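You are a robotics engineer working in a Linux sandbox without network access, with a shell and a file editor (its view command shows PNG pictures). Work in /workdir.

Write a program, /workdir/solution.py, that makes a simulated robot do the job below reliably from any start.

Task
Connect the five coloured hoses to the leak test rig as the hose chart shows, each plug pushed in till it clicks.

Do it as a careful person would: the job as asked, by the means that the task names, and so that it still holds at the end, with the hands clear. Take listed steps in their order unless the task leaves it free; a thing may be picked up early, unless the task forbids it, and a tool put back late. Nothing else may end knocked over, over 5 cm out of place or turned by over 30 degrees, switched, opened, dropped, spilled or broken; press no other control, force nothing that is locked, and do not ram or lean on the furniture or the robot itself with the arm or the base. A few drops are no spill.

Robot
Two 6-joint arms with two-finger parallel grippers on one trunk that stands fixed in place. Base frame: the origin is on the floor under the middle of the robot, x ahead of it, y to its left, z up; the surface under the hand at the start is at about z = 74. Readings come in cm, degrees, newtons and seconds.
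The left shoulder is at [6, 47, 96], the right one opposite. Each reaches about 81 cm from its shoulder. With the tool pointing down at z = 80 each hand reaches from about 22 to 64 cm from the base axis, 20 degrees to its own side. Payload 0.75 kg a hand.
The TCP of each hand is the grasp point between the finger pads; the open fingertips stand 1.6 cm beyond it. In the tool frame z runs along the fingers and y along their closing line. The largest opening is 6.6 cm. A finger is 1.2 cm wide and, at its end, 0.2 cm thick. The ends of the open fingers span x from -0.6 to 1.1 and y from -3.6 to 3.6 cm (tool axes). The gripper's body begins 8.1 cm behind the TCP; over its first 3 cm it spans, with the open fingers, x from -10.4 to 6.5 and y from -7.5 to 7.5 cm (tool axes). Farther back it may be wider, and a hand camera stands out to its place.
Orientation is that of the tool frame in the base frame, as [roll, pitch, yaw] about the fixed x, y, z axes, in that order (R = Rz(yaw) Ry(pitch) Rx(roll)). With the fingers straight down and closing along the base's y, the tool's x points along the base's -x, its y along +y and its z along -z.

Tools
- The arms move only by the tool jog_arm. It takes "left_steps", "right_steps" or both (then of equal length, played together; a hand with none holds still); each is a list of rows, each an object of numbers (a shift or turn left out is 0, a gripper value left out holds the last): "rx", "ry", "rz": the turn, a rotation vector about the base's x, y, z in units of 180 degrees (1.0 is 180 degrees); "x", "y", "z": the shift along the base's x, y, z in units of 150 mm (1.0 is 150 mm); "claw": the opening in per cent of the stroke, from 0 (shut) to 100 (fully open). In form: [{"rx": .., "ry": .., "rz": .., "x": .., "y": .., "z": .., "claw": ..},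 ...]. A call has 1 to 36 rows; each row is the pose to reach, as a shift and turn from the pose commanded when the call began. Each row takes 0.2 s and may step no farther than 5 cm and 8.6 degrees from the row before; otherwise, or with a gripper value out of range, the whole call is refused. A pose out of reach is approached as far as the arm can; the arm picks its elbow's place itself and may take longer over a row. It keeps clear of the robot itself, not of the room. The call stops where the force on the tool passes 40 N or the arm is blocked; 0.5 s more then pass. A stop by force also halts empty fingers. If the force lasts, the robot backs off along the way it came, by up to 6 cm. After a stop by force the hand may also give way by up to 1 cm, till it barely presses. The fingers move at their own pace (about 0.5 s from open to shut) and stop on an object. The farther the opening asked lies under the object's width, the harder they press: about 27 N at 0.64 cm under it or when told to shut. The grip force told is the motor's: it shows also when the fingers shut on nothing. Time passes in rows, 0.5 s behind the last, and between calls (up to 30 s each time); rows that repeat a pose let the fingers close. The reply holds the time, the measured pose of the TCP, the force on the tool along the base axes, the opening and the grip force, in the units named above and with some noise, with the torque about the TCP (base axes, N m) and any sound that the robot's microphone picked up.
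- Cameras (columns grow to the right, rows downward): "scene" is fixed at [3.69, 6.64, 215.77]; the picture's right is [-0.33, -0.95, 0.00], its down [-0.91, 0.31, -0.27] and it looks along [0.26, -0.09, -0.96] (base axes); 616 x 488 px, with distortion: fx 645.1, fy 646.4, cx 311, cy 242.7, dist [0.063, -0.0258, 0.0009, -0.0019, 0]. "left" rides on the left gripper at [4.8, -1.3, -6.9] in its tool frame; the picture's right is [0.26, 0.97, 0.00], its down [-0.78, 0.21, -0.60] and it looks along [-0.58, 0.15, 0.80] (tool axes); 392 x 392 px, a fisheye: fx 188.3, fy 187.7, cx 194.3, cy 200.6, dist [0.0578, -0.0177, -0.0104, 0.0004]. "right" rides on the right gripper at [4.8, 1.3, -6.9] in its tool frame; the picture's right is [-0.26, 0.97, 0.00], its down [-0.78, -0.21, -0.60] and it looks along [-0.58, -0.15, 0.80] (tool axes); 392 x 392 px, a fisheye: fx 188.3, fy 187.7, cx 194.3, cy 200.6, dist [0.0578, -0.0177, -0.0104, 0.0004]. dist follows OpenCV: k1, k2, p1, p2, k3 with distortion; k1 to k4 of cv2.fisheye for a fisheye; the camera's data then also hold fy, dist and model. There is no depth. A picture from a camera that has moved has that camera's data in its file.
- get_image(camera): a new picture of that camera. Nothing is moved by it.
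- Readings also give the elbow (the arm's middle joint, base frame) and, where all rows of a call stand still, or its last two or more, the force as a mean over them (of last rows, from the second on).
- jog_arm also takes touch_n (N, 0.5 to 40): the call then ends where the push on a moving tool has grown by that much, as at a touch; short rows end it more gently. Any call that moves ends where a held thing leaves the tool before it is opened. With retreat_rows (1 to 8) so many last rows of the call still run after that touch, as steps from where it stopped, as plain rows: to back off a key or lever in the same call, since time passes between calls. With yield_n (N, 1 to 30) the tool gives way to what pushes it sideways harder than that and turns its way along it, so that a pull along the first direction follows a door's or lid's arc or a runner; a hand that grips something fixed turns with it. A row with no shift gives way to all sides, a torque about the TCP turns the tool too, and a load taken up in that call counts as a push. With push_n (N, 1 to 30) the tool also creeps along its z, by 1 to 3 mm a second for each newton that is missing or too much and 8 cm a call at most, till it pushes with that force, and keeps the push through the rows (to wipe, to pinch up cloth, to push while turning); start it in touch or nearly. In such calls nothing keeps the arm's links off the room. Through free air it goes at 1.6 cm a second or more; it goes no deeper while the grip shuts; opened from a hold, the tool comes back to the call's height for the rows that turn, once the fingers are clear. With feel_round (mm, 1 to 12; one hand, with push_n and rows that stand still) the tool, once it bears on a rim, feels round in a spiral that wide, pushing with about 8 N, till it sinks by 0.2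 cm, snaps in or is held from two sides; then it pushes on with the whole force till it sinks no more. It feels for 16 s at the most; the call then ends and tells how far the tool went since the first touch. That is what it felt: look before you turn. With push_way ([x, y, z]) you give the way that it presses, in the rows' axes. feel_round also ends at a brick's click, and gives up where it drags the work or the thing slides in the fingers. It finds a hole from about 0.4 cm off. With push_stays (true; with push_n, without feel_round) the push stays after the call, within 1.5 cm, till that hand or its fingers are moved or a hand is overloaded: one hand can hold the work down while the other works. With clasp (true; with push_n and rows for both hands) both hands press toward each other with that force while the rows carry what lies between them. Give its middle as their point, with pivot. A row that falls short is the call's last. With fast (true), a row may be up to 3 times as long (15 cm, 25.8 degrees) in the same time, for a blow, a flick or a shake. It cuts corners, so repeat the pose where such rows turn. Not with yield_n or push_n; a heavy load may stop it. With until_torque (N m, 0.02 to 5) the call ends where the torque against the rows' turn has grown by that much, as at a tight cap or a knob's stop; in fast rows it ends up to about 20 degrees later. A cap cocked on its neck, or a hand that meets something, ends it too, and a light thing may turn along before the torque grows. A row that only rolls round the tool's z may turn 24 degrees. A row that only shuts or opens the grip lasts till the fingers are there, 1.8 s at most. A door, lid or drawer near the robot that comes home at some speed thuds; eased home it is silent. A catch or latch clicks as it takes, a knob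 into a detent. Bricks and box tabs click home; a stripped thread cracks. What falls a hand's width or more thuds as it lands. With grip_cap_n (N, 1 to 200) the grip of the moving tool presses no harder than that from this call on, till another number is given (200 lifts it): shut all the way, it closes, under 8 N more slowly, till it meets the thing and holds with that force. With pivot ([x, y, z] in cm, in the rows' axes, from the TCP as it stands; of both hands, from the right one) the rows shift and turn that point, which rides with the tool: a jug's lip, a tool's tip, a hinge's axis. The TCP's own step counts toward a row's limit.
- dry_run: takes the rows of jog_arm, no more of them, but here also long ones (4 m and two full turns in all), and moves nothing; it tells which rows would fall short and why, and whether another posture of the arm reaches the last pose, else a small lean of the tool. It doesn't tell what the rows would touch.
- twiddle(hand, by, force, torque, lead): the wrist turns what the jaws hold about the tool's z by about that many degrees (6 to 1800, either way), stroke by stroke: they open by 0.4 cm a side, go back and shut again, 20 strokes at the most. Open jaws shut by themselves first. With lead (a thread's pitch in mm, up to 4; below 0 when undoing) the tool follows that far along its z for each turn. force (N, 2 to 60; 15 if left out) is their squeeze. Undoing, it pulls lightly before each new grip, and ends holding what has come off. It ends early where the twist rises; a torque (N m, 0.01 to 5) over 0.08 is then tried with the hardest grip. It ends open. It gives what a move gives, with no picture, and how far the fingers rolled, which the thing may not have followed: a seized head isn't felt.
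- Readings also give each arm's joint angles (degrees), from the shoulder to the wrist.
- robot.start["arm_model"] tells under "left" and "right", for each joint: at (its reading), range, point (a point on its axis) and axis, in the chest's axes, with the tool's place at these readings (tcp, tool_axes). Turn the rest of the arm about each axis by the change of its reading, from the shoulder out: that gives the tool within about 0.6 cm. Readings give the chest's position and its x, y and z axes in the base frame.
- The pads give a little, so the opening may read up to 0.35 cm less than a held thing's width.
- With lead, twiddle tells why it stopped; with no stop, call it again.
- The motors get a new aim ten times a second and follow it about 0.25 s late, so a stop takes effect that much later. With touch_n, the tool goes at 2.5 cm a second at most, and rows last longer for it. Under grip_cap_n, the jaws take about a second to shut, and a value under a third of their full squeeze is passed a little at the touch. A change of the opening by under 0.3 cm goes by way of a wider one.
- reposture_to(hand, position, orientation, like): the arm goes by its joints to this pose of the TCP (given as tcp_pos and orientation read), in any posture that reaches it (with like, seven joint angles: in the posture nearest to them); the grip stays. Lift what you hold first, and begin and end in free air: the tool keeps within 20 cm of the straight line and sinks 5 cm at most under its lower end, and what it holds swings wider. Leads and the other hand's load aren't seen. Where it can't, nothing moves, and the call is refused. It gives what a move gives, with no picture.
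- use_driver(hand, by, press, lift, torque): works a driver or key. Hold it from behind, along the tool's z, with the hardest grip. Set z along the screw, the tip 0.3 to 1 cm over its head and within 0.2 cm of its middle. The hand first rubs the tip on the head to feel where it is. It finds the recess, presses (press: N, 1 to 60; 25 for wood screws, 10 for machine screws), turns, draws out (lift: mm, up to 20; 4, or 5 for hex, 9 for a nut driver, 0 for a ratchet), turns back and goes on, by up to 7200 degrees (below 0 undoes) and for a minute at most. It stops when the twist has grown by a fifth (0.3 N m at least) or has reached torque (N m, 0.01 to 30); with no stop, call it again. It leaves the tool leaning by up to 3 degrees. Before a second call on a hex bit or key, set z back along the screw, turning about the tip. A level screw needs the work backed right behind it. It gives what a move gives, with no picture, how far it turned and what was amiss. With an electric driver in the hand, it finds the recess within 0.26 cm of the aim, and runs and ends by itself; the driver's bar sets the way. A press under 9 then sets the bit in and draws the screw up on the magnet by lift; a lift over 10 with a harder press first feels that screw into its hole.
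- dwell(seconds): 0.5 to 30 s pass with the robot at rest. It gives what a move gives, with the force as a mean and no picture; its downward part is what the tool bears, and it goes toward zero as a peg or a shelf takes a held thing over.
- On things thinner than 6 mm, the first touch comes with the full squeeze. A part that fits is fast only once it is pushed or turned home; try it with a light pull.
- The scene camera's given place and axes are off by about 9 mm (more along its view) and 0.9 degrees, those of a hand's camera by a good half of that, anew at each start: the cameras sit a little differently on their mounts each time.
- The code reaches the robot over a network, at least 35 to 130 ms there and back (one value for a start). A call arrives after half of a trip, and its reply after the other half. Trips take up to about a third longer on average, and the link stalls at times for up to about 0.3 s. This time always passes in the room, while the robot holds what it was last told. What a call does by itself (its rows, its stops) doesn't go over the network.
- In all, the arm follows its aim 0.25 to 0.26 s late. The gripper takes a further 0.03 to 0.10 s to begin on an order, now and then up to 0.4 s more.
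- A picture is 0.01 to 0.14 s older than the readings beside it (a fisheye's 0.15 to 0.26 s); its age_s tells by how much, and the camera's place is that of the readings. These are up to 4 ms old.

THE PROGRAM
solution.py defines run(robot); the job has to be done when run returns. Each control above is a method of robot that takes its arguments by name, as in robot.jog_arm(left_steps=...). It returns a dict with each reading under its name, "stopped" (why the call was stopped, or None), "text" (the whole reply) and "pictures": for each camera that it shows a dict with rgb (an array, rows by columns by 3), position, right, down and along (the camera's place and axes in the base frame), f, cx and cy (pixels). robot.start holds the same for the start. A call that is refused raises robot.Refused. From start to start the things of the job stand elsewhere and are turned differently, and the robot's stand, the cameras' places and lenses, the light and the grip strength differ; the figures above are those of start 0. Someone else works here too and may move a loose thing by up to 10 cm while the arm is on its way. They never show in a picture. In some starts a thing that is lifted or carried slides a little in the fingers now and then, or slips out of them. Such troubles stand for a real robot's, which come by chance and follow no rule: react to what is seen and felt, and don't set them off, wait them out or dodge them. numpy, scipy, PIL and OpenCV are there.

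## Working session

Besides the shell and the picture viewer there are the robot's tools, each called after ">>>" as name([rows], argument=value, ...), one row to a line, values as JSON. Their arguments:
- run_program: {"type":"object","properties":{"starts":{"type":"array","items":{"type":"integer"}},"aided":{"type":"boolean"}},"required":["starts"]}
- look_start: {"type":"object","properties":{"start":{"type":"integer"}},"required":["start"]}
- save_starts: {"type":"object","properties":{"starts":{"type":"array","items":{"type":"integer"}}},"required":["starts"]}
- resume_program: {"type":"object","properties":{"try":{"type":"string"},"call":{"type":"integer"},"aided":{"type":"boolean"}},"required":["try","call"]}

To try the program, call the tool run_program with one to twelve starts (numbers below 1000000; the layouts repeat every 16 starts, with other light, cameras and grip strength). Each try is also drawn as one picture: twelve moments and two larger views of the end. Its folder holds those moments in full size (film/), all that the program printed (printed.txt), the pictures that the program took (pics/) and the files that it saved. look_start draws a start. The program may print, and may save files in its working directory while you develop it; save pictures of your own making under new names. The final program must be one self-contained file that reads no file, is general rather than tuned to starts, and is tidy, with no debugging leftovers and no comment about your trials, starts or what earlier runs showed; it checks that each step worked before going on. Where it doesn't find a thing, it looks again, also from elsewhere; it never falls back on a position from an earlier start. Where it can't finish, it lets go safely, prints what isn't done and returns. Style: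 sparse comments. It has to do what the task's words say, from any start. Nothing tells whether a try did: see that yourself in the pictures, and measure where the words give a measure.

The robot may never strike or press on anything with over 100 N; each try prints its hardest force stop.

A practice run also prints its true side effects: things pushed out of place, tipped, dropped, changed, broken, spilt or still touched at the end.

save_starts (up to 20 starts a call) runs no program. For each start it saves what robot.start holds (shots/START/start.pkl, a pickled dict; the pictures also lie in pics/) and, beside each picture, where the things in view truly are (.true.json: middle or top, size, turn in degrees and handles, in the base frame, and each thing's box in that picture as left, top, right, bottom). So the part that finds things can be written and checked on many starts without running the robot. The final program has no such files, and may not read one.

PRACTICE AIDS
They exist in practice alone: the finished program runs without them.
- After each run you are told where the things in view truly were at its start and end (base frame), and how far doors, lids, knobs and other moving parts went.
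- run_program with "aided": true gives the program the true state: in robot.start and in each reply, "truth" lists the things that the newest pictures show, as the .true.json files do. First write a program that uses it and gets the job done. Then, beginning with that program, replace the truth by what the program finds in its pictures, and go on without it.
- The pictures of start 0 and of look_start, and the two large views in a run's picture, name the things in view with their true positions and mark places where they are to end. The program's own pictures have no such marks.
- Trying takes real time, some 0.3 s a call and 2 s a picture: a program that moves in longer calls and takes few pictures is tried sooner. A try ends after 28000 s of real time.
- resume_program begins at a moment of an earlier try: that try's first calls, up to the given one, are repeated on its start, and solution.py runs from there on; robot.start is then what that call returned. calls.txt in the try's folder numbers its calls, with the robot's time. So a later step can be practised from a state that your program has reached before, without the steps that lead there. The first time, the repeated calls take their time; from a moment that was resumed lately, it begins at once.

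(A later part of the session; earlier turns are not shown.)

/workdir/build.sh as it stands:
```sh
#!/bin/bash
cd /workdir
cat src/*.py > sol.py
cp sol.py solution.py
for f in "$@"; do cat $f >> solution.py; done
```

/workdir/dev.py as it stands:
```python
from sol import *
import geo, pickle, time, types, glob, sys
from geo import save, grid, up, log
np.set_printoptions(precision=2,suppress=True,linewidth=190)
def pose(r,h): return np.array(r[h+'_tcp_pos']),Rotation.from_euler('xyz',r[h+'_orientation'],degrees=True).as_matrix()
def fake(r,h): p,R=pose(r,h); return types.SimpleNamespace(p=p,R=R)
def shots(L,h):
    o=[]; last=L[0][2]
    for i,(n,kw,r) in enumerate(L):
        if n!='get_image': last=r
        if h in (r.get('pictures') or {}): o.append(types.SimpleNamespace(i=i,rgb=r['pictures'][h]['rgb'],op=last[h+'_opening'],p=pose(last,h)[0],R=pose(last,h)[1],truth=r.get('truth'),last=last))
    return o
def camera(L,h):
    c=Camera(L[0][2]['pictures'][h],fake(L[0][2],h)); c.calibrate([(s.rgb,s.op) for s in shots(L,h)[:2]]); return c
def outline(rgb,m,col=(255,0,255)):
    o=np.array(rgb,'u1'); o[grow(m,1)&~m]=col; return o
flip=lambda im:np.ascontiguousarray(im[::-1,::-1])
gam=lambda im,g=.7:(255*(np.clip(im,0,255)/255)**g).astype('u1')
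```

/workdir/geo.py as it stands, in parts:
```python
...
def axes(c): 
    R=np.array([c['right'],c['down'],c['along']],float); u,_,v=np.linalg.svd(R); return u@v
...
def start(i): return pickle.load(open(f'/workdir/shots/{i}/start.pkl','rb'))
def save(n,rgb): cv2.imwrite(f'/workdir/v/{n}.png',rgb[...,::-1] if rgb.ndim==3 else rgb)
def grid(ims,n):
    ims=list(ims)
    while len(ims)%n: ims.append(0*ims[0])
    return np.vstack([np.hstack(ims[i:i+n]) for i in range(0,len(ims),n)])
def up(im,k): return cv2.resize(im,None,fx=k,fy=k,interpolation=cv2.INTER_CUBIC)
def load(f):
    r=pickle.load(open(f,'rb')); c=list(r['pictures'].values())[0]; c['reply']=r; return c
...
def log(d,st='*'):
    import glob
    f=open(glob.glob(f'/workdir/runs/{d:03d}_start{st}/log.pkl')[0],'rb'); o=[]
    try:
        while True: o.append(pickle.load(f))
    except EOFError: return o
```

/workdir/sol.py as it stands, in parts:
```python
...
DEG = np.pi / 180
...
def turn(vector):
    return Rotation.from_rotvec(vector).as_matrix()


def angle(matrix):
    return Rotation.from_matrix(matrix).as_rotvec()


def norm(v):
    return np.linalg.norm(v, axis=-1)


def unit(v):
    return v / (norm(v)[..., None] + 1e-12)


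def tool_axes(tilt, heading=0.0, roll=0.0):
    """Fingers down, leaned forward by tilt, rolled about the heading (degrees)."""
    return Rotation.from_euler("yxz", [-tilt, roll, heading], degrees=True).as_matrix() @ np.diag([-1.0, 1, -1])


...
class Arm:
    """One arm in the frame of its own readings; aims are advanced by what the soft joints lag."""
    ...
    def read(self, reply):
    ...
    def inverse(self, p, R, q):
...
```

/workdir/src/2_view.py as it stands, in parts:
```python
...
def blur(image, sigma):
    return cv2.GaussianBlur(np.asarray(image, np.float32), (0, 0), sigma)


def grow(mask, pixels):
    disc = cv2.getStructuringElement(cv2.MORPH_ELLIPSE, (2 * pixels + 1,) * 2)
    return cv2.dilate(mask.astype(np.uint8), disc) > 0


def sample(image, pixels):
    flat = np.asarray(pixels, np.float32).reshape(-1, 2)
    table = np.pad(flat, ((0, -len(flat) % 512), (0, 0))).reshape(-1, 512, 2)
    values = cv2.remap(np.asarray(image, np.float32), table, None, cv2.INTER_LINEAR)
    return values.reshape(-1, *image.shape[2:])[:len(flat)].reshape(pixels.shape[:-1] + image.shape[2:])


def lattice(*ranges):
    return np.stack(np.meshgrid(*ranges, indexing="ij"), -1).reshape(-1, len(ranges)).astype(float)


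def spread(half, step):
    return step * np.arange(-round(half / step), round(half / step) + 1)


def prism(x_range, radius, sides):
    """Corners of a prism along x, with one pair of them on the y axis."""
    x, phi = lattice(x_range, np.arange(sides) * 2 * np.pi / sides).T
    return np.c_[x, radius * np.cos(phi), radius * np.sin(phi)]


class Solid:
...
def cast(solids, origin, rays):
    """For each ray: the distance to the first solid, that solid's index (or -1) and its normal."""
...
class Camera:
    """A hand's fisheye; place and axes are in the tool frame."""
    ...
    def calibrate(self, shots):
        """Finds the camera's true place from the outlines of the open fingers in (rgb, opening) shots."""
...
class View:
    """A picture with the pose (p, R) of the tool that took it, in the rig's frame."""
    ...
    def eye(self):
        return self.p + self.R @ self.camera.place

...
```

View /workdir/v/a.png

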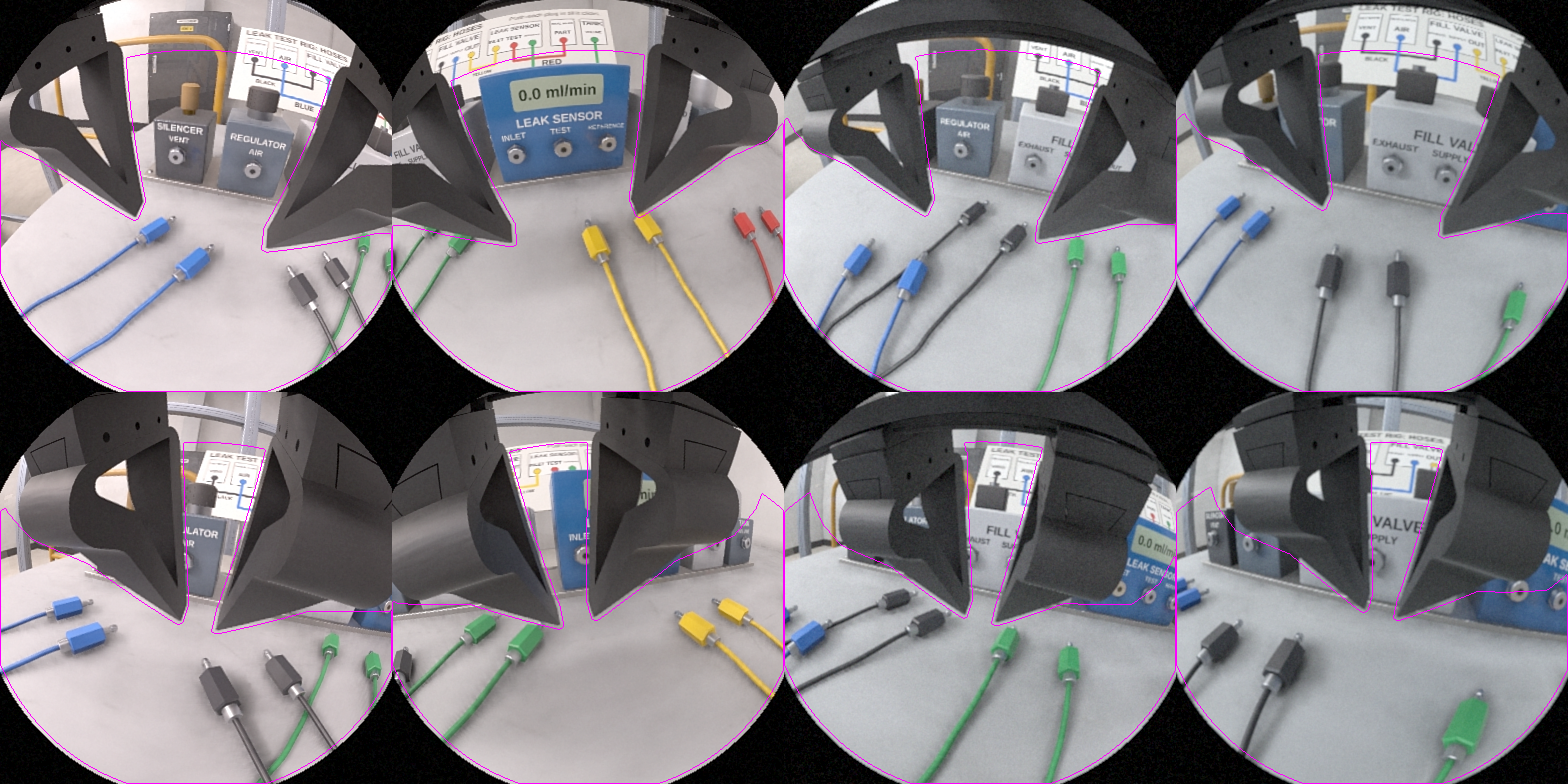

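```bash
cd /workdir && cat > src/3_rig.py <<'E'
# ---------------------------------------------------------------- rig
# The rig's frame: x = 0 in the front of its boxes, y = 0 in their middle, z = 0 on the table.

DARK, SLATE, LIGHT, AZURE = (65, 66, 68), (80, 95, 110), (175, 176, 178), (35, 90, 155)
BOXES = [("SILENCER", 5.8, 36.9, 30.1, 9.08, DARK), ("REGULATOR", 6.56, 27.95, 20.1, 10.1, SLATE),
         ("FILL VALVE", 7.65, 17.2, 0.85, 10.5, LIGHT), ("LEAK SENSOR", 9.8, -1.82, -18.17, 14.17, AZURE),
         ("SEAL HEAD", 6.2, -20.8, -28.16, 10.14, LIGHT), ("TANK", 3.73, -30.05, -37.4, 9.06, SLATE)]
PORTS = [("VENT", 2.67, 33.5), ("AIR", 1.67, 24), ("EXHAUST", 4.4, 14.5), ("SUPPLY", 3.65, 9), ("OUT", 2.0, 3.5),
         ("INLET", 2.85, -4.5), ("TEST", 2.42, -10), ("REFERENCE", 4.65, -15.5), ("PART", 2.54, -24.5),
         ("VOLUME", 4.02, -33.75)]
SOCKETS = np.array([[-1.23, y, 4.95] for _, _, y in PORTS])
TEXELS = 30


def draw_front():
    front = np.zeros((15 * TEXELS, 80 * TEXELS, 3), np.float32)

    def area(left, right, top, bottom):
        return front[round((15 - top) * TEXELS):round((15 - bottom) * TEXELS),
                     round((40 - left) * TEXELS):round((40 - right) * TEXELS)]

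    def write(text, width, y, z):
        sizes = {"I ": 0.28, "FLT": 0.61, "EPSVXY": 0.667, "OG": 0.78, "M": 0.83}
        ends = np.cumsum([0] + [next((w for k, w in sizes.items() if letter in k), 0.722) for letter in text])
        em = width / (ends[-1] - 0.07)
        ends = y + (ends[-1] / 2 - ends) * em
        for letter, left, right in zip(text, ends, ends[1:]):
            glyph = cv2.putText(np.zeros((120, 120), np.uint8), letter, (20, 95), cv2.FONT_HERSHEY_SIMPLEX, 3, 255, 13)
            u, v, w, h = cv2.boundingRect(glyph)
            if w:
                bearing = em * (0.015 if letter in "ATVXY" else 0.055)
                patch = area(left - bearing, right + bearing, z + 0.344 * em, z - 0.344 * em)
                ink = cv2.resize(glyph[v:v + h, u:u + w], patch.shape[1::-1], interpolation=cv2.INTER_AREA) / 255
                patch += ink[..., None] * ((55 if patch.mean() > 150 else 205) - patch)

    for title, width, left, right, _, colour in BOXES:
        area(left + 0.5, right - 0.5, 15, 0)[:] = colour
        write(title, width, (left + right) / 2, 8.34)
    for label, width, y in PORTS:
        write(label, width, y, 6.87)
    area(-5.04, -15, 13.17, 9.71)[:] = 155, 170, 135
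    return blur(front, 0.8)


FRONT = draw_front()
RIG = ([Solid(lattice((0, 8.44), box[2:4], (0.8, box[4])), box[5]) for box in BOXES]
       + [Solid(lattice((-0.6, 9), (-39.2, 39.2), (0, 0.85)), (135, 130, 125)),
          Solid(lattice((-3, 9), (-41, 41), (-1, 0)), (170, 170, 170))]
       + [Solid(socket + part, (grey,) * 3) for socket in SOCKETS
          for part, grey in ((prism((0, 1.23), 0.97, 16), 155), (prism((-0.01, 0.1), 0.33, 12), 55))])


def render_rig(view):
    """The rig as the view should show it: colours, the points seen, and where they can be trusted."""
    rays = view.rays()
    depth, which, normal = cast(RIG, view.eye, rays)
    points = view.eye + np.minimum(depth, 60)[..., None] * rays
    shade = 0.7 + 0.3 * np.maximum(-normal[..., 0], 0) + 0.35 * normal[..., 2]
    rgb = np.array([solid.colour for solid in RIG])[which] * shade[..., None]
    x, y, z = np.moveaxis(points, -1, 0)
    front = (which >= 0) & (which < len(BOXES)) & (normal[..., 0] < -0.5)
    if front.any():
        rgb[front] = sample(FRONT, np.c_[40 - y[front], 15 - z[front]] * TEXELS - 0.5)
    digits = (abs(y + 10) < 4.5) & (abs(z - 11.4) < 0.95)
    return rgb, points, (which >= 0) & (z > -0.01) & ~digits & ~((x > 1.5) & (z > 8.5))


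def contrast(rgb, mask, sigma):
    """Band-passed log colours of even local strength, blind to exposure and colour cast."""
    mask = mask.astype(np.float32)[..., None]

    def mean(image, s):
        return blur(image * mask, s).reshape(image.shape) / (blur(mask, s)[..., None] + 1e-4)

    level = np.log(mean(rgb, sigma) + 25)
    band = level - mean(level, 2.5 * sigma)
    return mask * band / np.sqrt(mean((band ** 2).sum(2, keepdims=True), 3 * sigma) + 0.006)


def shrink(image, factor):
    return cv2.resize(np.asarray(image, np.float32), None, fx=1 / factor, fy=1 / factor, interpolation=cv2.INTER_AREA)


def search_rig(view, usable, shifts, sigma):
    rgb, points, known = render_rig(view)
    model, seen = contrast(rgb, known, sigma), np.dstack([contrast(view.rgb, usable, sigma), usable])
    marks = known & view.camera.field & (norm(model) > 0.4)
    if not marks.any():
        return
    points, model = (part[marks][::1 + marks.sum() // 1500] for part in (points, model))
    scores = []
    for batch in np.array_split(shifts, 1 + len(shifts) // 200):
        found = sample(seen, view.pixels(points - batch[:, None]))
        scores += list((found[..., :3] * model).sum((1, 2)) / (found[..., 3] @ norm(model) ** 2 + 30) ** 0.75)
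    view.p = view.p + shifts[np.argmax(scores)]


def align_rig(view, usable, start, doubt, levels):
    """Moves the view's pose till the rig matches; returns the correlation and the pose's information matrix."""
    match, information = 0, np.zeros((6, 6))
    for factor, sigma in levels:
        rgb, points, known = render_rig(view)
        known &= view.camera.field
        if (known & usable).sum() < 300:
            return 0, np.zeros((6, 6))
        points = points[known]
        pixels, flow = view.pixels(points), np.zeros(known.shape + (2, 6), np.float32)
        ways = list(np.eye(3)) + [np.cross(axis, points - view.p) for axis in np.eye(3)]
        flow[known] = np.stack([(view.pixels(points - 1e-3 * way) - pixels) * 1e3 for way in ways], -1)
        flow, rgb = flow[factor // 2::factor, factor // 2::factor] / factor, shrink(rgb, factor)
        for _ in range(4):
            warped = np.zeros(known.shape + (4,), np.float32)
            warped[known] = sample(np.dstack([view.rgb, usable]), view.pixels(points))
            warped = shrink(warped, factor)
            mask = warped[..., 3] > 0.95
            model, seen = contrast(rgb, mask, sigma), contrast(warped[..., :3], mask, sigma)
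            inner = ~grow(~mask, 1)
            weight = (1 / (1 + (blur(norm(seen - model) ** 2, 2 * sigma) / 0.4) ** 2))[inner]
            dv, du = (slope[inner] for slope in np.gradient((model + seen) / 2, axis=(0, 1)))
            jacobian = (du[..., None] * flow[inner][:, None, 0] + dv[..., None] * flow[inner][:, None, 1])
            weighted = (jacobian * weight[:, None, None]).reshape(-1, 6).T / (15 * sigma ** 2)
            information, prior = weighted @ jacobian.reshape(-1, 6), np.diag(1 / np.square(doubt))
            gone = np.r_[view.p - start[0], angle(view.R @ start[1].T)]
            step = -np.linalg.solve(information + prior, weighted @ (seen - model)[inner].ravel() + prior @ gone)
            view.p, view.R = view.p + step[:3], turn(step[3:]) @ view.R
            match = (seen * model).sum() / np.sqrt((seen ** 2).sum() * (model ** 2).sum() + 1)
    return match, information


E
./build.sh
cat > t7.py <<'E'
from dev import *
ims=[]
for st in (17,21,25,31):
    L=log(5,st)
    for h in ('left','right'):
        c=camera(L,h); S=shots(L,h); sh=np.array([-56,0,-74.]); B=np.eye(3)
        for k,s in enumerate(S[1:],1):
            t=time.time(); v=View(c,s.rgb,s.op,s.p+sh,s.R@B); st0=(v.p,v.R)
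            if k==1: search_rig(v,v.free,lattice(spread(9,3),spread(15,1),spread(4,1)),3); d=[10]*3+[5*DEG]*3
            else: search_rig(v,v.free,lattice(spread(1,1),spread(1.5,.3),spread(1.5,.3)),2.5); d=[.7]*3+[2*DEG]*3
            t1=time.time()-t
            m,I=align_rig(v,v.free,st0,d,((4,1),(2,1),(1,1.2)))
            sd=np.sqrt(np.diag(np.linalg.inv(I+np.diag(1/np.square(d)))))
            if st in(17,21): print(st,h,k,'%.2f'%m,s.p-v.p,angle(v.R@s.R.T)/DEG,angle(s.R.T@v.R)/DEG,sd[:3],sd[3:]/DEG,'%.1f %.1f'%(t1,time.time()-t))
            else: print('%.2f'%m,end=' ')
            if m>.5: sh=v.p-s.p; B=s.R.T@v.R
            if (st,h)==(25,'right') and k in(1,2,3,6):
                r,_,kn=render_rig(v); ims+=[flip(s.rgb),flip((r*kn[...,None]).clip(0,255).astype('u1'))]
save('a',grid(ims[::2]+ims[1::2],4))
E
python t7.py
```

```text
17 left 1 0.80 [57.7  -8.76 73.67] [-1.16 -2.1  -1.7 ] [ 2.03 -2.14  0.06] [0.47 0.34 0.39] [0.32 0.88 0.41] 0.3 0.6
17 left 2 0.73 [57.14 -9.8  73.83] [ 1.71 -3.26  0.06] [-1.7  -3.25  0.25] [0.3  0.25 0.2 ] [0.39 0.67 0.32] 0.1 0.4
17 left 3 0.74 [57.26 -9.27 73.99] [ 0.95 -3.72 -0.89] [-0.67 -3.71  1.15] [0.15 0.19 0.19] [0.31 0.78 0.6 ] 0.1 0.4
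17 left 4 0.76 [57.18 -9.25 74.35] [ 0.82 -3.62 -0.98] [-0.53 -3.61  1.2 ] [0.22 0.23 0.24] [0.42 1.02 0.77] 0.1 0.4
17 left 5 0.67 [57.14 -9.32 74.26] [ 0.9  -3.28 -1.28] [-0.51 -3.27  1.5 ] [0.33 0.25 0.32] [0.52 1.34 0.77] 0.1 0.4
17 left 6 0.58 [57.47 -9.1  74.25] [-0.11 -3.25 -1.83] [ 1.07 -3.26  1.47] [0.21 0.18 0.35] [0.31 1.52 0.63] 0.1 0.4
17 left 7 0.66 [57.99 -9.02 74.5 ] [-0.33 -2.65 -3.27] [ 2.16 -2.59  2.52] [0.53 0.33 0.44] [0.6  1.45 0.9 ] 0.1 0.3
17 right 1 0.79 [56.47 -9.6  74.01] [-2.5  -1.6  -1.32] [ 2.52 -1.6  -1.29] [0.38 0.22 0.31] [0.22 0.79 0.25] 0.3 0.5
17 right 2 0.73 [57.14 -9.47 74.2 ] [-3.52  0.7   0.25] [ 3.42  0.71 -0.85] [0.25 0.16 0.13] [0.3  0.58 0.23] 0.1 0.4
17 right 3 0.73 [56.92 -9.37 74.59] [-3.45 -0.24  0.59] [ 3.18 -0.24 -1.47] [0.09 0.17 0.19] [0.26 0.75 0.63] 0.1 0.4
17 right 4 0.85 [56.91 -9.41 74.78] [-3.55 -1.    0.44] [ 3.31 -1.   -1.36] [0.1  0.21 0.22] [0.36 0.87 0.78] 0.1 0.4
17 right 5 0.86 [56.93 -9.47 74.91] [-3.62 -1.45  0.33] [ 3.41 -1.46 -1.25] [0.15 0.22 0.3 ] [0.51 1.18 0.82] 0.1 0.4
17 right 6 0.59 [56.6  -9.47 74.41] [-3.37 -1.75 -0.09] [ 2.92 -1.79 -1.64] [0.15 0.08 0.28] [0.15 1.19 0.28] 0.1 0.4
17 right 7 0.72 [56.65 -9.6  74.53] [-3.26 -1.46 -0.  ] [ 2.67 -1.64 -1.71] [0.2  0.14 0.29] [0.28 1.39 0.54] 0.1 0.4
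21 left 1 0.78 [57.5   0.74 73.66] [-1.21  0.3  -0.63] [ 1.22  0.29 -0.62] [0.41 0.29 0.39] [0.25 0.88 0.33] 0.3 0.5
21 left 2 0.70 [57.19  0.27 73.62] [ 0.83 -1.41  0.27] [-0.87 -1.4  -0.12] [0.26 0.24 0.21] [0.35 0.64 0.3 ] 0.1 0.4
21 left 3 0.74 [57.34  0.37 74.19] [ 0.37 -1.67 -0.67] [-0.17 -1.67  0.76] [0.16 0.19 0.23] [0.35 0.88 0.59] 0.1 0.4
21 left 4 0.73 [57.43  0.57 74.47] [ 0.31 -2.61 -0.16] [-0.24 -2.61  0.27] [0.28 0.23 0.29] [0.42 1.21 0.67] 0.1 0.4
21 left 5 0.72 [57.49  0.67 74.52] [ 0.26 -3.01  0.03] [-0.25 -3.01  0.06] [0.31 0.27 0.33] [0.39 1.29 0.7 ] 0.1 0.4
21 left 6 0.70 [57.55  0.73 74.56] [-0.46 -2.79 -0.83] [ 0.83 -2.79  0.43] [0.16 0.13 0.31] [0.18 1.31 0.43] 0.1 0.4
21 left 7 0.72 [57.54  0.78 74.43] [-0.38 -1.57 -1.33] [ 1.12 -1.53  0.88] [0.23 0.19 0.28] [0.24 1.19 0.65] 0.1 0.4
21 right 1 0.77 [57.3   0.29 74.47] [ 0.94  1.55 -1.93] [1.01 1.56 1.88] [0.42 0.27 0.36] [0.27 0.88 0.32] 0.2 0.5
21 right 2 0.75 [57.34  0.2  73.86] [ 0.5   0.63 -1.35] [-0.25  0.64  1.41] [0.24 0.18 0.17] [0.3  0.6  0.24] 0.1 0.3
21 right 3 0.78 [57.18  0.02 74.23] [ 0.53  0.15 -2.25] [0.08 0.12 2.31] [0.14 0.13 0.21] [0.25 0.87 0.43] 0.1 0.4
21 right 4 0.71 [57.2   0.11 73.98] [ 0.86  1.01 -2.22] [-0.26  1.01  2.36] [0.24 0.23 0.3 ] [0.43 1.21 0.67] 0.1 0.4
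21 right 5 0.61 [57.24  0.08 73.98] [ 0.74  1.06 -2.41] [-0.1   1.05  2.52] [0.29 0.29 0.33] [0.44 1.3  0.77] 0.1 0.4
21 right 6 0.66 [57.02  0.33 74.37] [ 0.83 -0.01 -1.56] [0.11 0.01 1.77] [0.1  0.13 0.23] [0.17 0.95 0.41] 0.1 0.4
21 right 7 0.65 [57.16  0.23 74.43] [ 0.44 -0.78 -2.32] [ 0.84 -0.79  2.21] [0.19 0.18 0.26] [0.34 0.91 0.59] 0.1 0.3
0.75 0.69 0.65 0.58 0.58 0.60 0.61 0.72 0.61 0.68 0.78 0.72 0.54 0.54 0.77 0.71 0.78 0.76 0.75 0.65 0.43 0.76 0.77 0.81 0.81 0.81 0.69 0.62 
```

View /workdir/v/a.png

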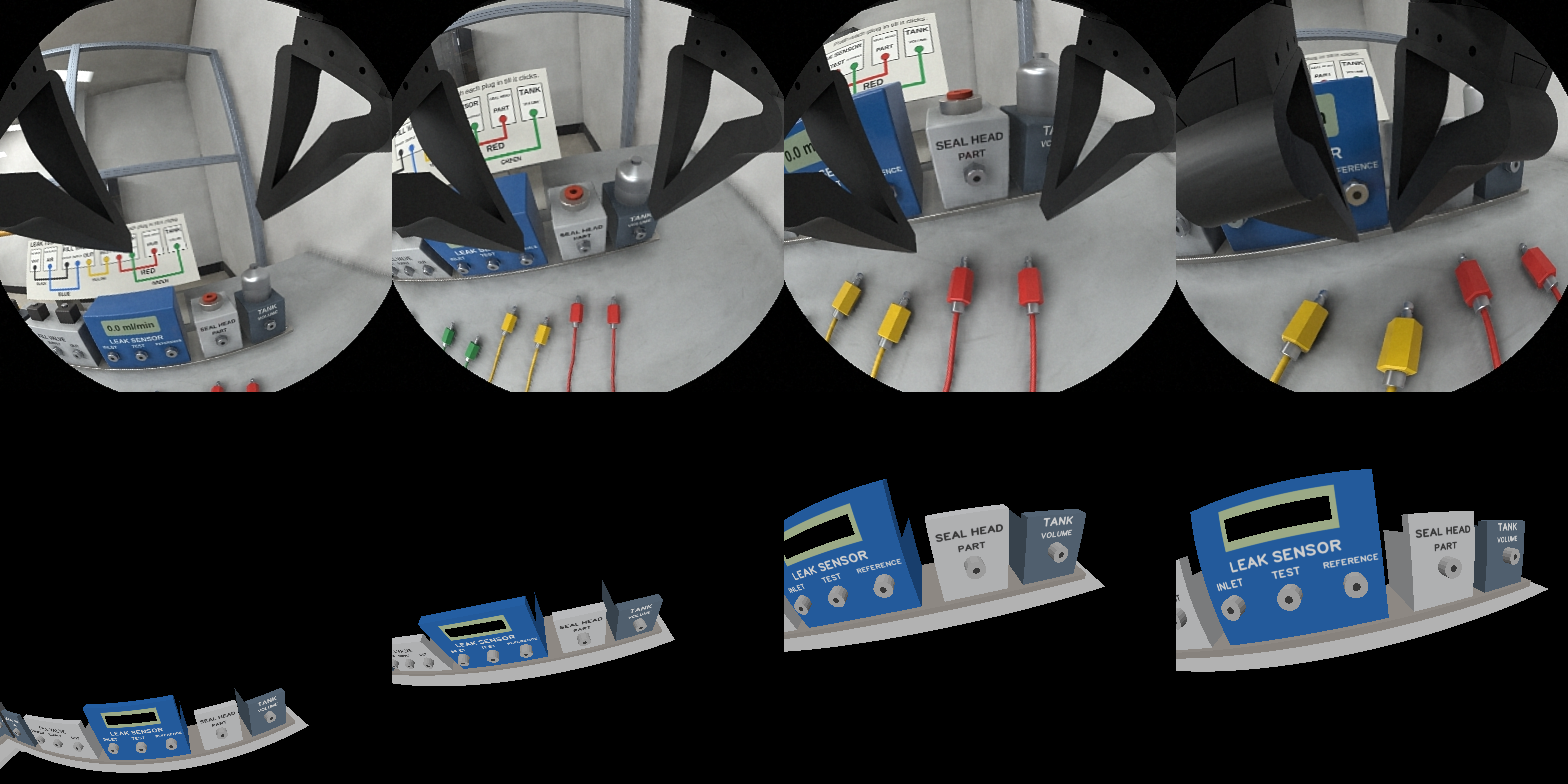

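```bash
cd /workdir
cat > t8.py <<'E'
from dev import *
ims=[];Vs=[]
for st in (17,21,25,31):
    L=log(5,st)
    for h in ('left','right'):
        c=camera(L,h); S=shots(L,h); sh=np.array([-56,0,-74.]); B=np.eye(3)
        for k,s in enumerate(S[1:],1):
            v=View(c,s.rgb,s.op,s.p+sh,s.R@B); st0=(v.p,v.R)
            if k==1: search_rig(v,v.free,lattice(spread(9,3),spread(15,1),spread(4,1)),3); d=[10]*3+[5*DEG]*3
            else: search_rig(v,v.free,lattice(spread(1,1),spread(1.5,.3),spread(1.5,.3)),2.5); d=[.7]*3+[2*DEG]*3
            m,I=align_rig(v,v.free,st0,d,((4,1),(2,1),(1,1.2)))
            if k<=3: sh=v.p-s.p; B=s.R.T@v.R
            v.key=(st,h,k); v.s=s; Vs.append(v)
pickle.dump(Vs,open('Vs.pkl','wb'))
for key,j in (((25,'right',3),8),((25,'right',6),7),((17,'right',3),5),((17,'left',3),0),((17,'left',3),1),((25,'left',3),2)):
    v=[v for v in Vs if v.key==key][0]; r,_,kn=render_rig(v); u=v.pixels(SOCKETS[j]-.7*Z)
    ims+=[flip(up(cv2.getRectSubPix(np.float32(im),(64,124),tuple(u)),4).clip(0,255).astype('u1')) for im in (v.rgb,blur(r,.6))]
save('a',grid(ims[::2]+ims[1::2],6))
E
python t8.py
```

```text
(no output)
```

View /workdir/v/a.png

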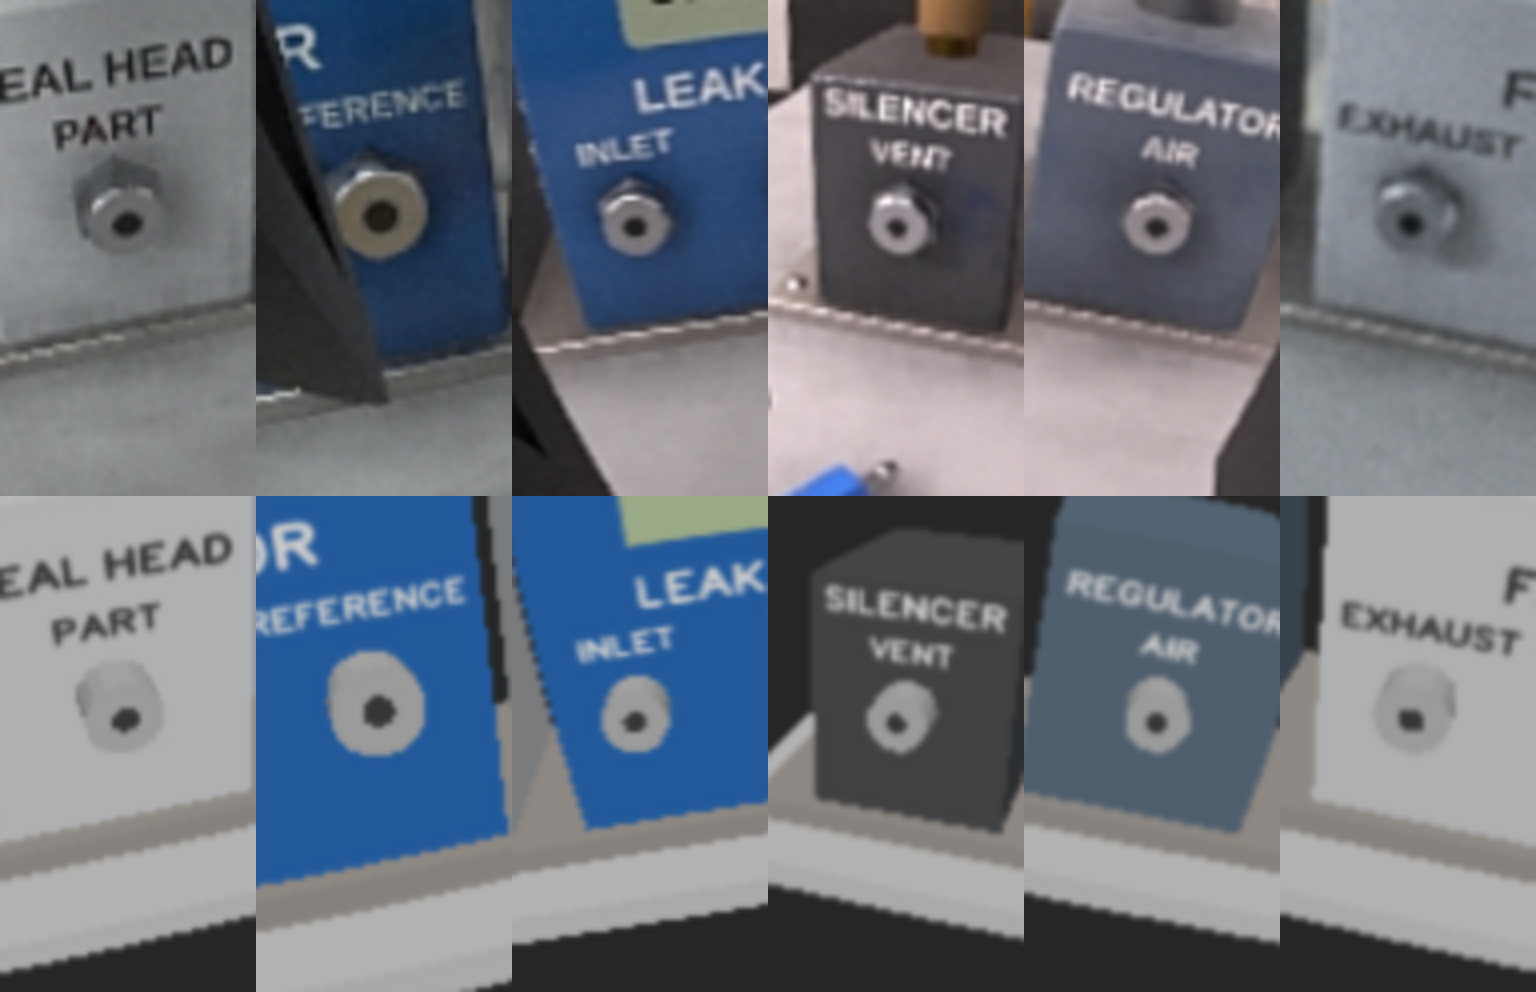

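```bash
cd /workdir && python - <<'E'
s=open('src/3_rig.py').read()
a=s.index('RIG = ('); b=s.index('def render_rig')
s=s[:a]+'''RIG = ([Solid(lattice((0, 8.44), box[2:4], (0.5, box[4])), box[5]) for box in BOXES]
       + [Solid(lattice((<-0.6>, 9), (-39.2, 39.2), (0, <0.85>)), (<135>, <130>, <125>)),
          Solid(lattice((<-0.65>, <-0.5>), (-39.2, 39.2), (<0.75>, <0.87>)), (<190>,) * 3),
          Solid(lattice((-3, 9), (-41, 41), (-1, 0)), (<160>,) * 3)]
       + [Solid(socket + part[:, [0, 2, 1]], (grey,) * 3) for socket in SOCKETS for part, grey in (
           (prism((0, 1), <0.9>, 16), <145>), (prism((-0.01, 0.1), <0.34>, 12), <55>),
           (prism((<0.8>, 1.3), <1.25>, 6), <85>))])


'''+s[b:]
import re
a=s.index('DARK, SLATE'); b=s.index('SOCKETS =')
h=s[a:b]; 
p=h.index('PORTS'); h=re.sub(r'(-?\d+\.?\d*)',r'<\1>',h[:p])+re.sub(r'", (\d+\.?\d*)',r'", <\1>',h[p:])
s=s[:a]+h+s[b:]
for o in ('8.34','6.87','-1.23, y','-5.04','13.17','9.71','0.015','0.055'):
    n=o.split(',')[0]; s=s.replace(o,o.replace(n,'<'+n+'>'),1)
s=s.replace('255, 13)','255, <17>)').replace('(55 if patch.mean() > 150 else 205)','(<55> if patch.mean() > 125 else <205>)').replace('shade = 0.7 + 0.3 * np.maximum(-normal[..., 0], 0) + 0.35 * normal[..., 2]','shade = 1 - <0.3> * abs(normal[..., 1]) + <0.05> * normal[..., 2]').replace('155, 170, 135','<155>, <170>, <135>').replace('-15, <13','<-15.0>, <13')
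open('rig_t.txt','w').write(s)
E
cat > tune.py <<'E'
import os; os.environ['OPENBLAS_NUM_THREADS']='1'
from dev import *
import re, sol
cv2.setNumThreads(1)
T=re.split(r'<(-?\d+\.?\d*)>',open('rig_t.txt').read()); x=[float(v) if '.' in v else int(v) for v in T[1::2]]
def text(x): 
    o=T[:]; o[1::2]=[str(round(v,3)) for v in x]; return ''.join(o)
Vs=[v for v in pickle.load(open('Vs.pkl','rb')) if v.key[2] in (2,3,6)]
P,rps,cal=pickle.load(open('cal2.pkl','rb')); s0=geo.start(0)
for c,lay,mask,C,R in cal:
    if c['model']!='fisheye': continue
    h='left' if norm(c['position']-s0['left_tcp_pos'])<norm(c['position']-s0['right_tcp_pos']) else 'right'
    h='left' if (np.array(c['right'])[2]*np.array(s0['pictures']['left']['right'])[0]>0) else 'right'
    cam=Camera(s0['pictures'][h],fake(s0,h)); Rt=geo.axes(c).T@cam.axes.T; p=c['position']-Rt@cam.place; cam.calibrate([(s0['pictures'][h]['rgb'],6.59)])
    v=View(cam,c['rgb'],6.59,p-[57.05,-5.02,74],Rt); v.key=0; st=(v.p,v.R)
    search_rig(v,v.free,lattice(spread(1,1),spread(2,.3),spread(2,.3)),2.5); m,_=align_rig(v,v.free,st,[2]*3+[4*DEG]*3,((4,1),(2,1),(1,1.2)))
    print(h,round(m,2),end=';')
    if m>.6: Vs.append(v)
print(len(Vs))
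def prep():
    for v in Vs:
        m,_=sol.align_rig(v,v.free,(v.p,v.R),[2]*3+[3*DEG]*3,((1,1.2),))
        _,_,kn=sol.render_rig(v); M=kn&v.free; a,b,w,h=cv2.boundingRect(M.astype('u1')); sl=np.s_[b:b+h,a:a+w]
        v.M=M[sl]; v.seen=contrast(v.rgb[sl],v.M,1.); r=v.rays()[sl][v.M]; v.f=types.SimpleNamespace(eye=v.eye,rays=lambda r=r:r)
def score(x):
    exec(text(x),sol.__dict__); s=0
    for v in Vs:
        im=np.zeros(v.M.shape+(3,),'f4'); im[v.M]=sol.render_rig(v.f)[0]; m=contrast(im,v.M,1.15); s+=(m*v.seen).sum()/np.sqrt((m**2).sum()*(v.seen**2).sum())
    return s/len(Vs)
for rnd,k in enumerate((1,1,.6,.6,.4)):
    exec(text(x),sol.__dict__); prep(); b=score(x); print(b,flush=True)
    for i in range(len(x)):
        st=round(.05*k,2) if isinstance(x[i],float) else (2 if x[i]<25 else round(10*k))
        if isinstance(x[i],float) and 'bearing' in (T[2*i][-30:]+T[2*i-2][-30:]): st=.01
        for s in (st,-st):
            n=0
            while n<4:
                y=list(x); y[i]+=s; c=score(y)
                if c<=b+2e-5: break
                x,b=y,c; n+=1
            if n: break
    open('rig_new.py','w').write(text(x))
print(b)
E
nohup python tune.py > tune.log 2>&1 &
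sleep 45; cat tune.log
```

```text
left 0.66;left 0.79;left 0.76;left 0.68;left 0.72;left 0.57;left 0.52;left 0.59;left 0.49;left 0.49;left 0.74;right 0.66;right 0.64;right 0.56;right 0.69;right 0.66;right 0.59;right 0.64;right 0.73;right 0.7;right 0.54;right 0.8;38
0.7450083
```

```bash
cd /workdir && cat > t9.py <<'E'
from dev import *
s=geo.start(0); r=types.SimpleNamespace(start=s); a=Arm(r,'left'); print(a.limits.T/DEG, Arm(r,'right').limits.T/DEG); print(a.points,a.q/DEG)
for tilt,hd in ((30,0),(20,0),(20,35),(20,-35)):
    print('tilt',tilt,hd,'cols y=42,34,26,14,0')
    for x in (36,42,48,54):
        o=[];q=a.q
        for y in (0,14,26,34,42):
            R=tool_axes(tilt,hd); q2=a.inverse(np.array([x,y,77])-1.15*R[:,2],R,q)
            q=q if q2 is None else q2
            o.append(' '*19 if q2 is None else '%4.0f %4.0f %4.0f %4.0f'%tuple(q[2:]/DEG))
        print(x,' | '.join(o[::-1]))
E
python t9.py; cat tune.log
```

```text
[[-175. -104.    2. -175. -105. -175.]
 [ 175.   70.  178.  175.  126.  175.]] [[-175. -104.    2. -175. -105. -175.]
 [ 175.   70.  178.  175.  126.  175.]]
[[  6.    47.01  91.2 ]
 [  6.    47.01  96.  ]
 [ 14.53  36.25 123.33]
 [ 26.94  20.59 122.6 ]
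 [ 33.15  12.76 122.24]
 [ 33.01  12.94 111.76]] [51.65 15.44 76.65 -0.03 89.16 51.49]
tilt 30 0 cols y=42,34,26,14,0
36  152 -152   15  165 |  146 -110   17  141 |  135  -79   22  121 |  113  -53   33  104 |   77  -37   50   90
42  141 -141    9  151 |  135  -96   13  120 |  125  -70   20  105 |  104  -48   32   92 |   67  -34   51   81
48  128  -91    4   99 |  123  -70   12   89 |  114  -56   20   84 |   94  -42   33   79 |   53  -31   54   71
54  114  -28    8   35 |  109  -42   14   58 |  101  -41   22   65 |   80  -34   36   66 |   26  -26   65   59
tilt 20 0 cols y=42,34,26,14,0
36  146  -47    6   59 |  140  -48   13   75 |  130  -40   21   79 |  108  -30   34   79 |   72  -22   53   77
42  134  -19   10   28 |  128  -31   16   53 |  119  -31   23   63 |   99  -26   36   68 |   60  -20   57   68
48  120  -10   17   17 |  116  -20   21   38 |  107  -23   27   50 |   87  -21   40   58 |   42  -18   64   60
54  106   -6   24   12 |  101  -13   27   28 |   93  -17   33   40 |   71  -17   46   49 |                    
tilt 20 35 cols y=42,34,26,14,0
36  141  -50   22  102 |  133  -41   29  106 |  121  -34   37  109 |   97  -26   51  109 |   53  -20   74  106
42  129  -40   25   88 |  122  -36   32   95 |  111  -31   40   99 |   87  -25   54  101 |   34  -20   81   98
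48  115  -32   29   76 |  109  -31   36   84 |   98  -28   43   90 |   74  -23   58   93 |                    
54  101  -26   35   67 |   94  -26   41   76 |   83  -24   49   81 |   55  -21   65   85 |                    
tilt 20 -35 cols y=42,34,26,14,0
36  144   56   13  -87 |  141   38    8  -52 |  133    0   10   -0 |  114  -15   20   28 |   83  -14   38   35
42  132   39   17  -70 |  129   26   14  -43 |  122    7   16  -12 |  104   -7   25   15 |   72  -10   42   26
48  118   29   23  -59 |  116   20   21  -39 |  109    9   22  -18 |   92   -2   30    6 |   56   -7   49   18
54  103   23   30  -52 |  101   16   28  -36 |   94    9   30  -20 |   76    0   38   -1 |   26   -4   64   12
left 0.66;left 0.79;left 0.76;left 0.68;left 0.72;left 0.57;left 0.52;left 0.59;left 0.49;left 0.49;left 0.74;right 0.66;right 0.64;right 0.56;right 0.69;right 0.66;right 0.59;right 0.64;right 0.73;right 0.7;right 0.54;right 0.8;38
0.7450083
```

```bash
cd /workdir && cat > src/4_plugs.py <<'E'
# ---------------------------------------------------------------- plugs
# A plug's frame: x toward its nose; ferrule from -2.5, six-sided body from -1.7 to 1.1, nose to 2.5.

COLOURS = ("black", "blue", "green", "red", "yellow")
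NOSE, LYING = 2.5, 0.8
BODY = prism((-1.7, 1.1), 0.91, 6)
FACES = np.array([[0, np.cos(a), np.sin(a), -0.79] for a in (np.arange(6) + 0.5) * 60 * DEG]
                 + [[-1, 0, 0, -1.7], [1, 0, 0, -1.1]])
EDGES = np.array([[k, k + 6, k, (k - 1) % 6] for k in range(6)]
                 + [[6 * end + k, 6 * end + (k + 1) % 6, k, 6 + end] for end in (0, 1) for k in range(6)])


class Plug:
    def __init__(self, colour, pose, quality):
        self.colour, self.pose, self.quality = colour, pose, quality
        self.p, (self.roll, self.pitch, self.heading) = pose[:3], (pose[3:] + 180) % 360 - 180
        self.R = Rotation.from_euler("xyz", pose[3:], degrees=True).as_matrix()


def balanced(view):
    """The picture relative to the colour of the table."""
    pixels = view.pixels(lattice(np.arange(-28, -2), np.arange(-42, 43), [0]))
    pixels = pixels[sample(view.free, pixels) > 0.9]
    table = sample(view.rgb, pixels) if len(pixels) > 50 else view.rgb[view.free]
    return blur(view.rgb / np.median(table, 0), 0.6)


def tint(rgb, colour):
    r, g, b = np.moveaxis(rgb, -1, 0)
    if colour == "black":
        return np.clip(0.75 - 2 * rgb.max(-1) + rgb.min(-1), 0, None)
    return np.clip({"blue": b - np.maximum(r, 2 * g - b), "green": g - np.maximum(r, b), "red": r - np.maximum(g, 2 * g - b),
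                    "yellow": np.minimum(r, g) - b - abs(r - g) / 2}[colour], 0, None)


def painted(rgb, colour):
    return tint(rgb, colour) > (0.15 if colour == "black" else 0.05 + 0.18 * rgb.max(-1))


def outline_score(view, image, poses, width):
    """Mean step of the image across the body's outline, for each pose (place, roll, pitch, heading)."""
    places, axes = poses[:, :3], Rotation.from_euler("xyz", poses[:, 3:], degrees=True).as_matrix()
    corners = view.pixels(places[:, None] + BODY @ axes.transpose(0, 2, 1))
    facing = np.einsum("nij,ni->nj", axes, view.eye - places) @ FACES[:, :3].T + FACES[:, 3] > 0
    n, edge = np.nonzero(facing[:, EDGES[:, 2]] != facing[:, EDGES[:, 3]])
    a, b = corners[n, EDGES[edge, 0]], corners[n, EDGES[edge, 1]]
    out = unit(b - a)[:, ::-1] * [width, -width]
    out *= np.sign(((a - corners.mean(1)[n]) * out).sum(1, keepdims=True))
    pixels = a + np.array([0.125, 0.375, 0.625, 0.875])[:, None, None] * (b - a)
    step = (sample(image, pixels - out) - sample(image, pixels + out)).mean(0)
    return np.bincount(n, step * norm(b - a), len(poses)) / (np.bincount(n, norm(b - a), len(poses)) + 1e-9)


def maximise(score, start, scatter, rounds=10, count=250):
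    random = np.random.default_rng(0)
    trials = start + scatter * random.normal(size=(2 * count, len(start)))
    for _ in range(rounds):
        scores = score(trials)
        best = trials[np.argsort(-scores)[:count // 8]]
        trials = best[:8].mean(0) + random.normal(size=(count, len(best))) @ (best - best.mean(0)) * 1.2 / len(best) ** 0.5
        trials[0] = best[0]
    return best[0], scores.max()


def fit_plug(view, rgb, colour, pose):
    """Refines the pose of a lying plug; its hose tells tail from nose."""
    image, size = tint(rgb, colour), view.camera.focal[0] / norm(pose[:3] - view.eye)
    image = np.minimum(image / max(np.median(sample(image, view.pixels(pose[:3] + 0.3 * BODY))), 0.1), 1)
    doubt = np.array([2, 2, 0.3, 12, 4, 40])
    start = pose
    for width, scatter in ((max(0.2 * size, 1.5), [0.3, 0.3, 0.05, 1, 1, 15]), (1.3, [0.15, 0.15, 0.15, 5, 2, 4])):
        pose, quality = maximise(lambda poses: outline_score(view, image, poses, width)
                                 - 0.01 * (((poses - start) / doubt) ** 2).sum(1), pose, scatter, 8, 160)
    plug = Plug(colour, pose, outline_score(view, image, pose[None], max(0.25 * size, 2))[0])
    fan = lattice(np.arange(2.6, 4.3, 0.2), spread(0.6, 0.1), [-0.1])
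    ahead, behind = (sample(image, view.pixels(plug.p + (fan * [way, 1, 1] - 0.3 * X) @ plug.R.T))
                     .reshape(-1, 13).max(1).mean() for way in (1, -1))
    if ahead > behind + 0.15 * plug.R[0, 0]:
        pose = np.r_[plug.p - 0.6 * plug.R[:, 0], -plug.roll, -plug.pitch, plug.heading + 180]
    return Plug(colour, pose, plug.quality)


def table_patch(middle, half, height):
    xs, ys = (centre + spread(extent, 0.1) for centre, extent in zip(middle, half))
    return lattice(xs, ys, [height]).reshape(len(xs), len(ys), 3)


def find_plugs(view, usable, colours=COLOURS, middle=(-19, 0), half=(19, 58)):
    rgb, patch = balanced(view), table_patch(middle, half, LYING)
    pixels = view.pixels(patch)
    top, seen = sample(rgb, pixels), (sample(usable, pixels) > 0.9) & (patch[..., 0] < -0.8)
    disc, rim, plugs = cv2.getStructuringElement(cv2.MORPH_ELLIPSE, (13, 13)), grow(~seen, 1), []
    for colour in colours:
        bodies = cv2.morphologyEx((painted(top, colour) & seen).astype(np.uint8), cv2.MORPH_OPEN, disc)
        count, labels = cv2.connectedComponents(bodies)
        for blob in (labels == k for k in range(1, count)):
            if 250 < blob.sum() < 1800 and (blob & rim).sum() < 8:
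                centre = patch[blob].mean(0)
                poses = np.array([[*centre + 0.3 * turn(h * DEG * Z) @ X, 0, 0, h] for h in range(-90, 90, 10)])
                width = max(0.3 * view.camera.focal[0] / norm(centre - view.eye), 1.5)
                plugs.append(fit_plug(view, rgb, colour, poses[outline_score(view, tint(rgb, colour), poses, width).argmax()]))
    return [plug for plug in plugs if plug.quality > 0.45]


E
./build.sh; cat tune.log | tail -n +2
cat > t10.py <<'E'
from dev import *
Vs=pickle.load(open('Vs.pkl','rb'))
for v in Vs:
    st,h,k=v.key
    if k not in (2,3): continue
    import json
    T=[t for f in glob.glob(f'shots/{st%16}/pics/*.true.json') for t in (lambda j:j if isinstance(j,list) else j['things'])(json.load(open(f))) if 'plug' in t['name']]
    t=time.time(); P=find_plugs(v,v.free); o=[];E=[]
    for p in P:
        w=p.p+v.s.p-v.p; c=[t for t in T if t['name'].startswith(p.colour)]; tt=min(c,key=lambda t:norm(t['centre']-w)) if c else None
        if tt is None or norm(tt['centre']-w)>2: o.append('?%s%s%.2f'%(p.colour,w.round(),p.quality)); continue
        E.append(tt['centre']-p.p); o.append('%s %.2f %.0f'%(p.colour[:3],p.quality,(p.heading-tt['yaw']+90)%360-180))
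    print(v.key,np.mean(E,0),np.std(E,0),*o,sep=' ')
E
time python t10.py
```

```text
0.7450083
(17, 'left', 2) [ 57.03 -10.    74.09] [0.06 0.05 0.03] bla 0.87 1 bla 0.92 2 blu 0.72 1 blu 0.73 -1 gre 0.66 -5 gre 0.64 -2
(17, 'left', 3) [ 56.88 -10.11  74.19] [0.1  0.14 0.1 ] bla 0.85 2 bla 0.83 5 blu 0.72 -0 blu 0.79 -1
(17, 'right', 2) [57.   -9.99 74.12] [0.07 0.14 0.03] bla 0.74 15 bla 0.68 18 gre 0.78 -3 gre 0.79 -1 red 0.75 2 red 0.73 3 yel 0.73 0 yel 0.77 2
(17, 'right', 3) [ 56.96 -10.12  74.29] [0.02 0.03 0.01] red 0.62 1 red 0.62 -2 yel 0.70 0
(21, 'left', 2) [56.98  0.   74.11] [0.1  0.1  0.02] bla 0.77 -2 bla 0.67 -2 blu 0.72 -2 blu 0.69 -1 gre 0.71 2 gre 0.68 2
(21, 'left', 3) [56.89 -0.1  74.24] [0.09 0.06 0.06] bla 0.66 -0 bla 0.61 3 blu 0.83 -5 blu 0.67 -2 gre 0.60 -4 gre 0.62 -2
(21, 'right', 2) [56.99 -0.03 74.09] [0.08 0.15 0.03] bla 0.71 2 bla 0.77 -6 gre 0.71 -4 gre 0.71 -2 red 0.69 -1 red 0.67 2 yel 0.62 -1 yel 0.64 -1
(21, 'right', 3) [56.73 -0.22 74.26] [0.2  0.13 0.05] gre 0.76 -7 yel 0.64 -1 yel 0.64 -0
(25, 'left', 2) [51.99  5.01 74.12] [0.03 0.08 0.05] bla 0.73 -1 bla 0.78 0 blu 0.71 -1 blu 0.73 -1 gre 0.72 2 gre 0.70 2 yel 0.64 -1
(25, 'left', 3) [51.8   4.9  74.25] [0.06 0.13 0.04] bla 0.53 -0 bla 0.63 0 blu 0.81 -4 blu 0.74 -4 gre 0.71 -0
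(25, 'right', 2) [51.98  4.99 74.08] [0.07 0.06 0.02] gre 0.79 2 gre 0.83 2 red 0.76 -1 red 0.72 -1 yel 0.76 -1 yel 0.80 1
(25, 'right', 3) [51.94  4.96 74.08] [0.02 0.05 0.08] red 0.79 -0 red 0.75 -1 yel 0.90 -2 yel 0.90 -2
(31, 'left', 2) [56.99 -4.97 74.11] [0.06 0.06 0.03] bla 0.92 -0 bla 0.70 -0 blu 0.74 -2 blu 0.76 -3 gre 0.73 3 gre 0.74 4
(31, 'left', 3) [56.9  -4.85 74.24] [0.19 0.11 0.14] bla 0.50 21 bla 0.73 -1 blu 0.70 1 gre 0.63 -7
(31, 'right', 2) [56.95 -5.   74.13] [0.08 0.09 0.03] bla 0.77 -5 bla 0.71 -5 gre 0.65 -1 gre 0.61 0 red 0.65 1 red 0.69 4 yel 0.69 1 yel 0.65 -1
(31, 'right', 3) [57.   -5.15 74.27] [0.03 0.   0.03] yel 0.69 -1 yel 0.61 -1
real	0m6.606s
user	0m6.020s
sys	0m0.476s
```

```bash
cd /workdir && sleep 420; cat tune.log | tail -n +2; ls rig_new.py && sed -n 4,11p rig_new.py
```

```text
0.7450083
0.78437936
0.7947924
0.7979542
0.80167437
0.80457544
rig_new.py
DARK, SLATE, LIGHT, AZURE = (65, 66, 68), (96, 107, 116), (171, 172, 174), (71, 100, 139)
BOXES = [("SILENCER", 5.75, 36.82, 30.1, 9.06, DARK), ("REGULATOR", 6.59, 27.92, 20.14, 9.99, SLATE),
         ("FILL VALVE", 7.7, 17.22, 0.8, 10.5, LIGHT), ("LEAK SENSOR", 9.8, -1.85, -18.12, 13.96, AZURE),
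         ("SEAL HEAD", 6.26, -20.8, -28.2, 10.14, LIGHT), ("TANK", 3.76, -29.94, -37.46, 9.06, SLATE)]
PORTS = [("VENT", 2.62, 33.5), ("AIR", 1.67, 24), ("EXHAUST", 4.4, 14.5), ("SUPPLY", 3.7, 9), ("OUT", 1.95, 3.5),
         ("INLET", 2.85, -4.5), ("TEST", 2.37, -10), ("REFERENCE", 4.63, -15.5), ("PART", 2.49, -24.5),
         ("VOLUME", 4.02, -33.75)]
SOCKETS = np.array([[-1.23, y, 4.95] for _, _, y in PORTS])
```

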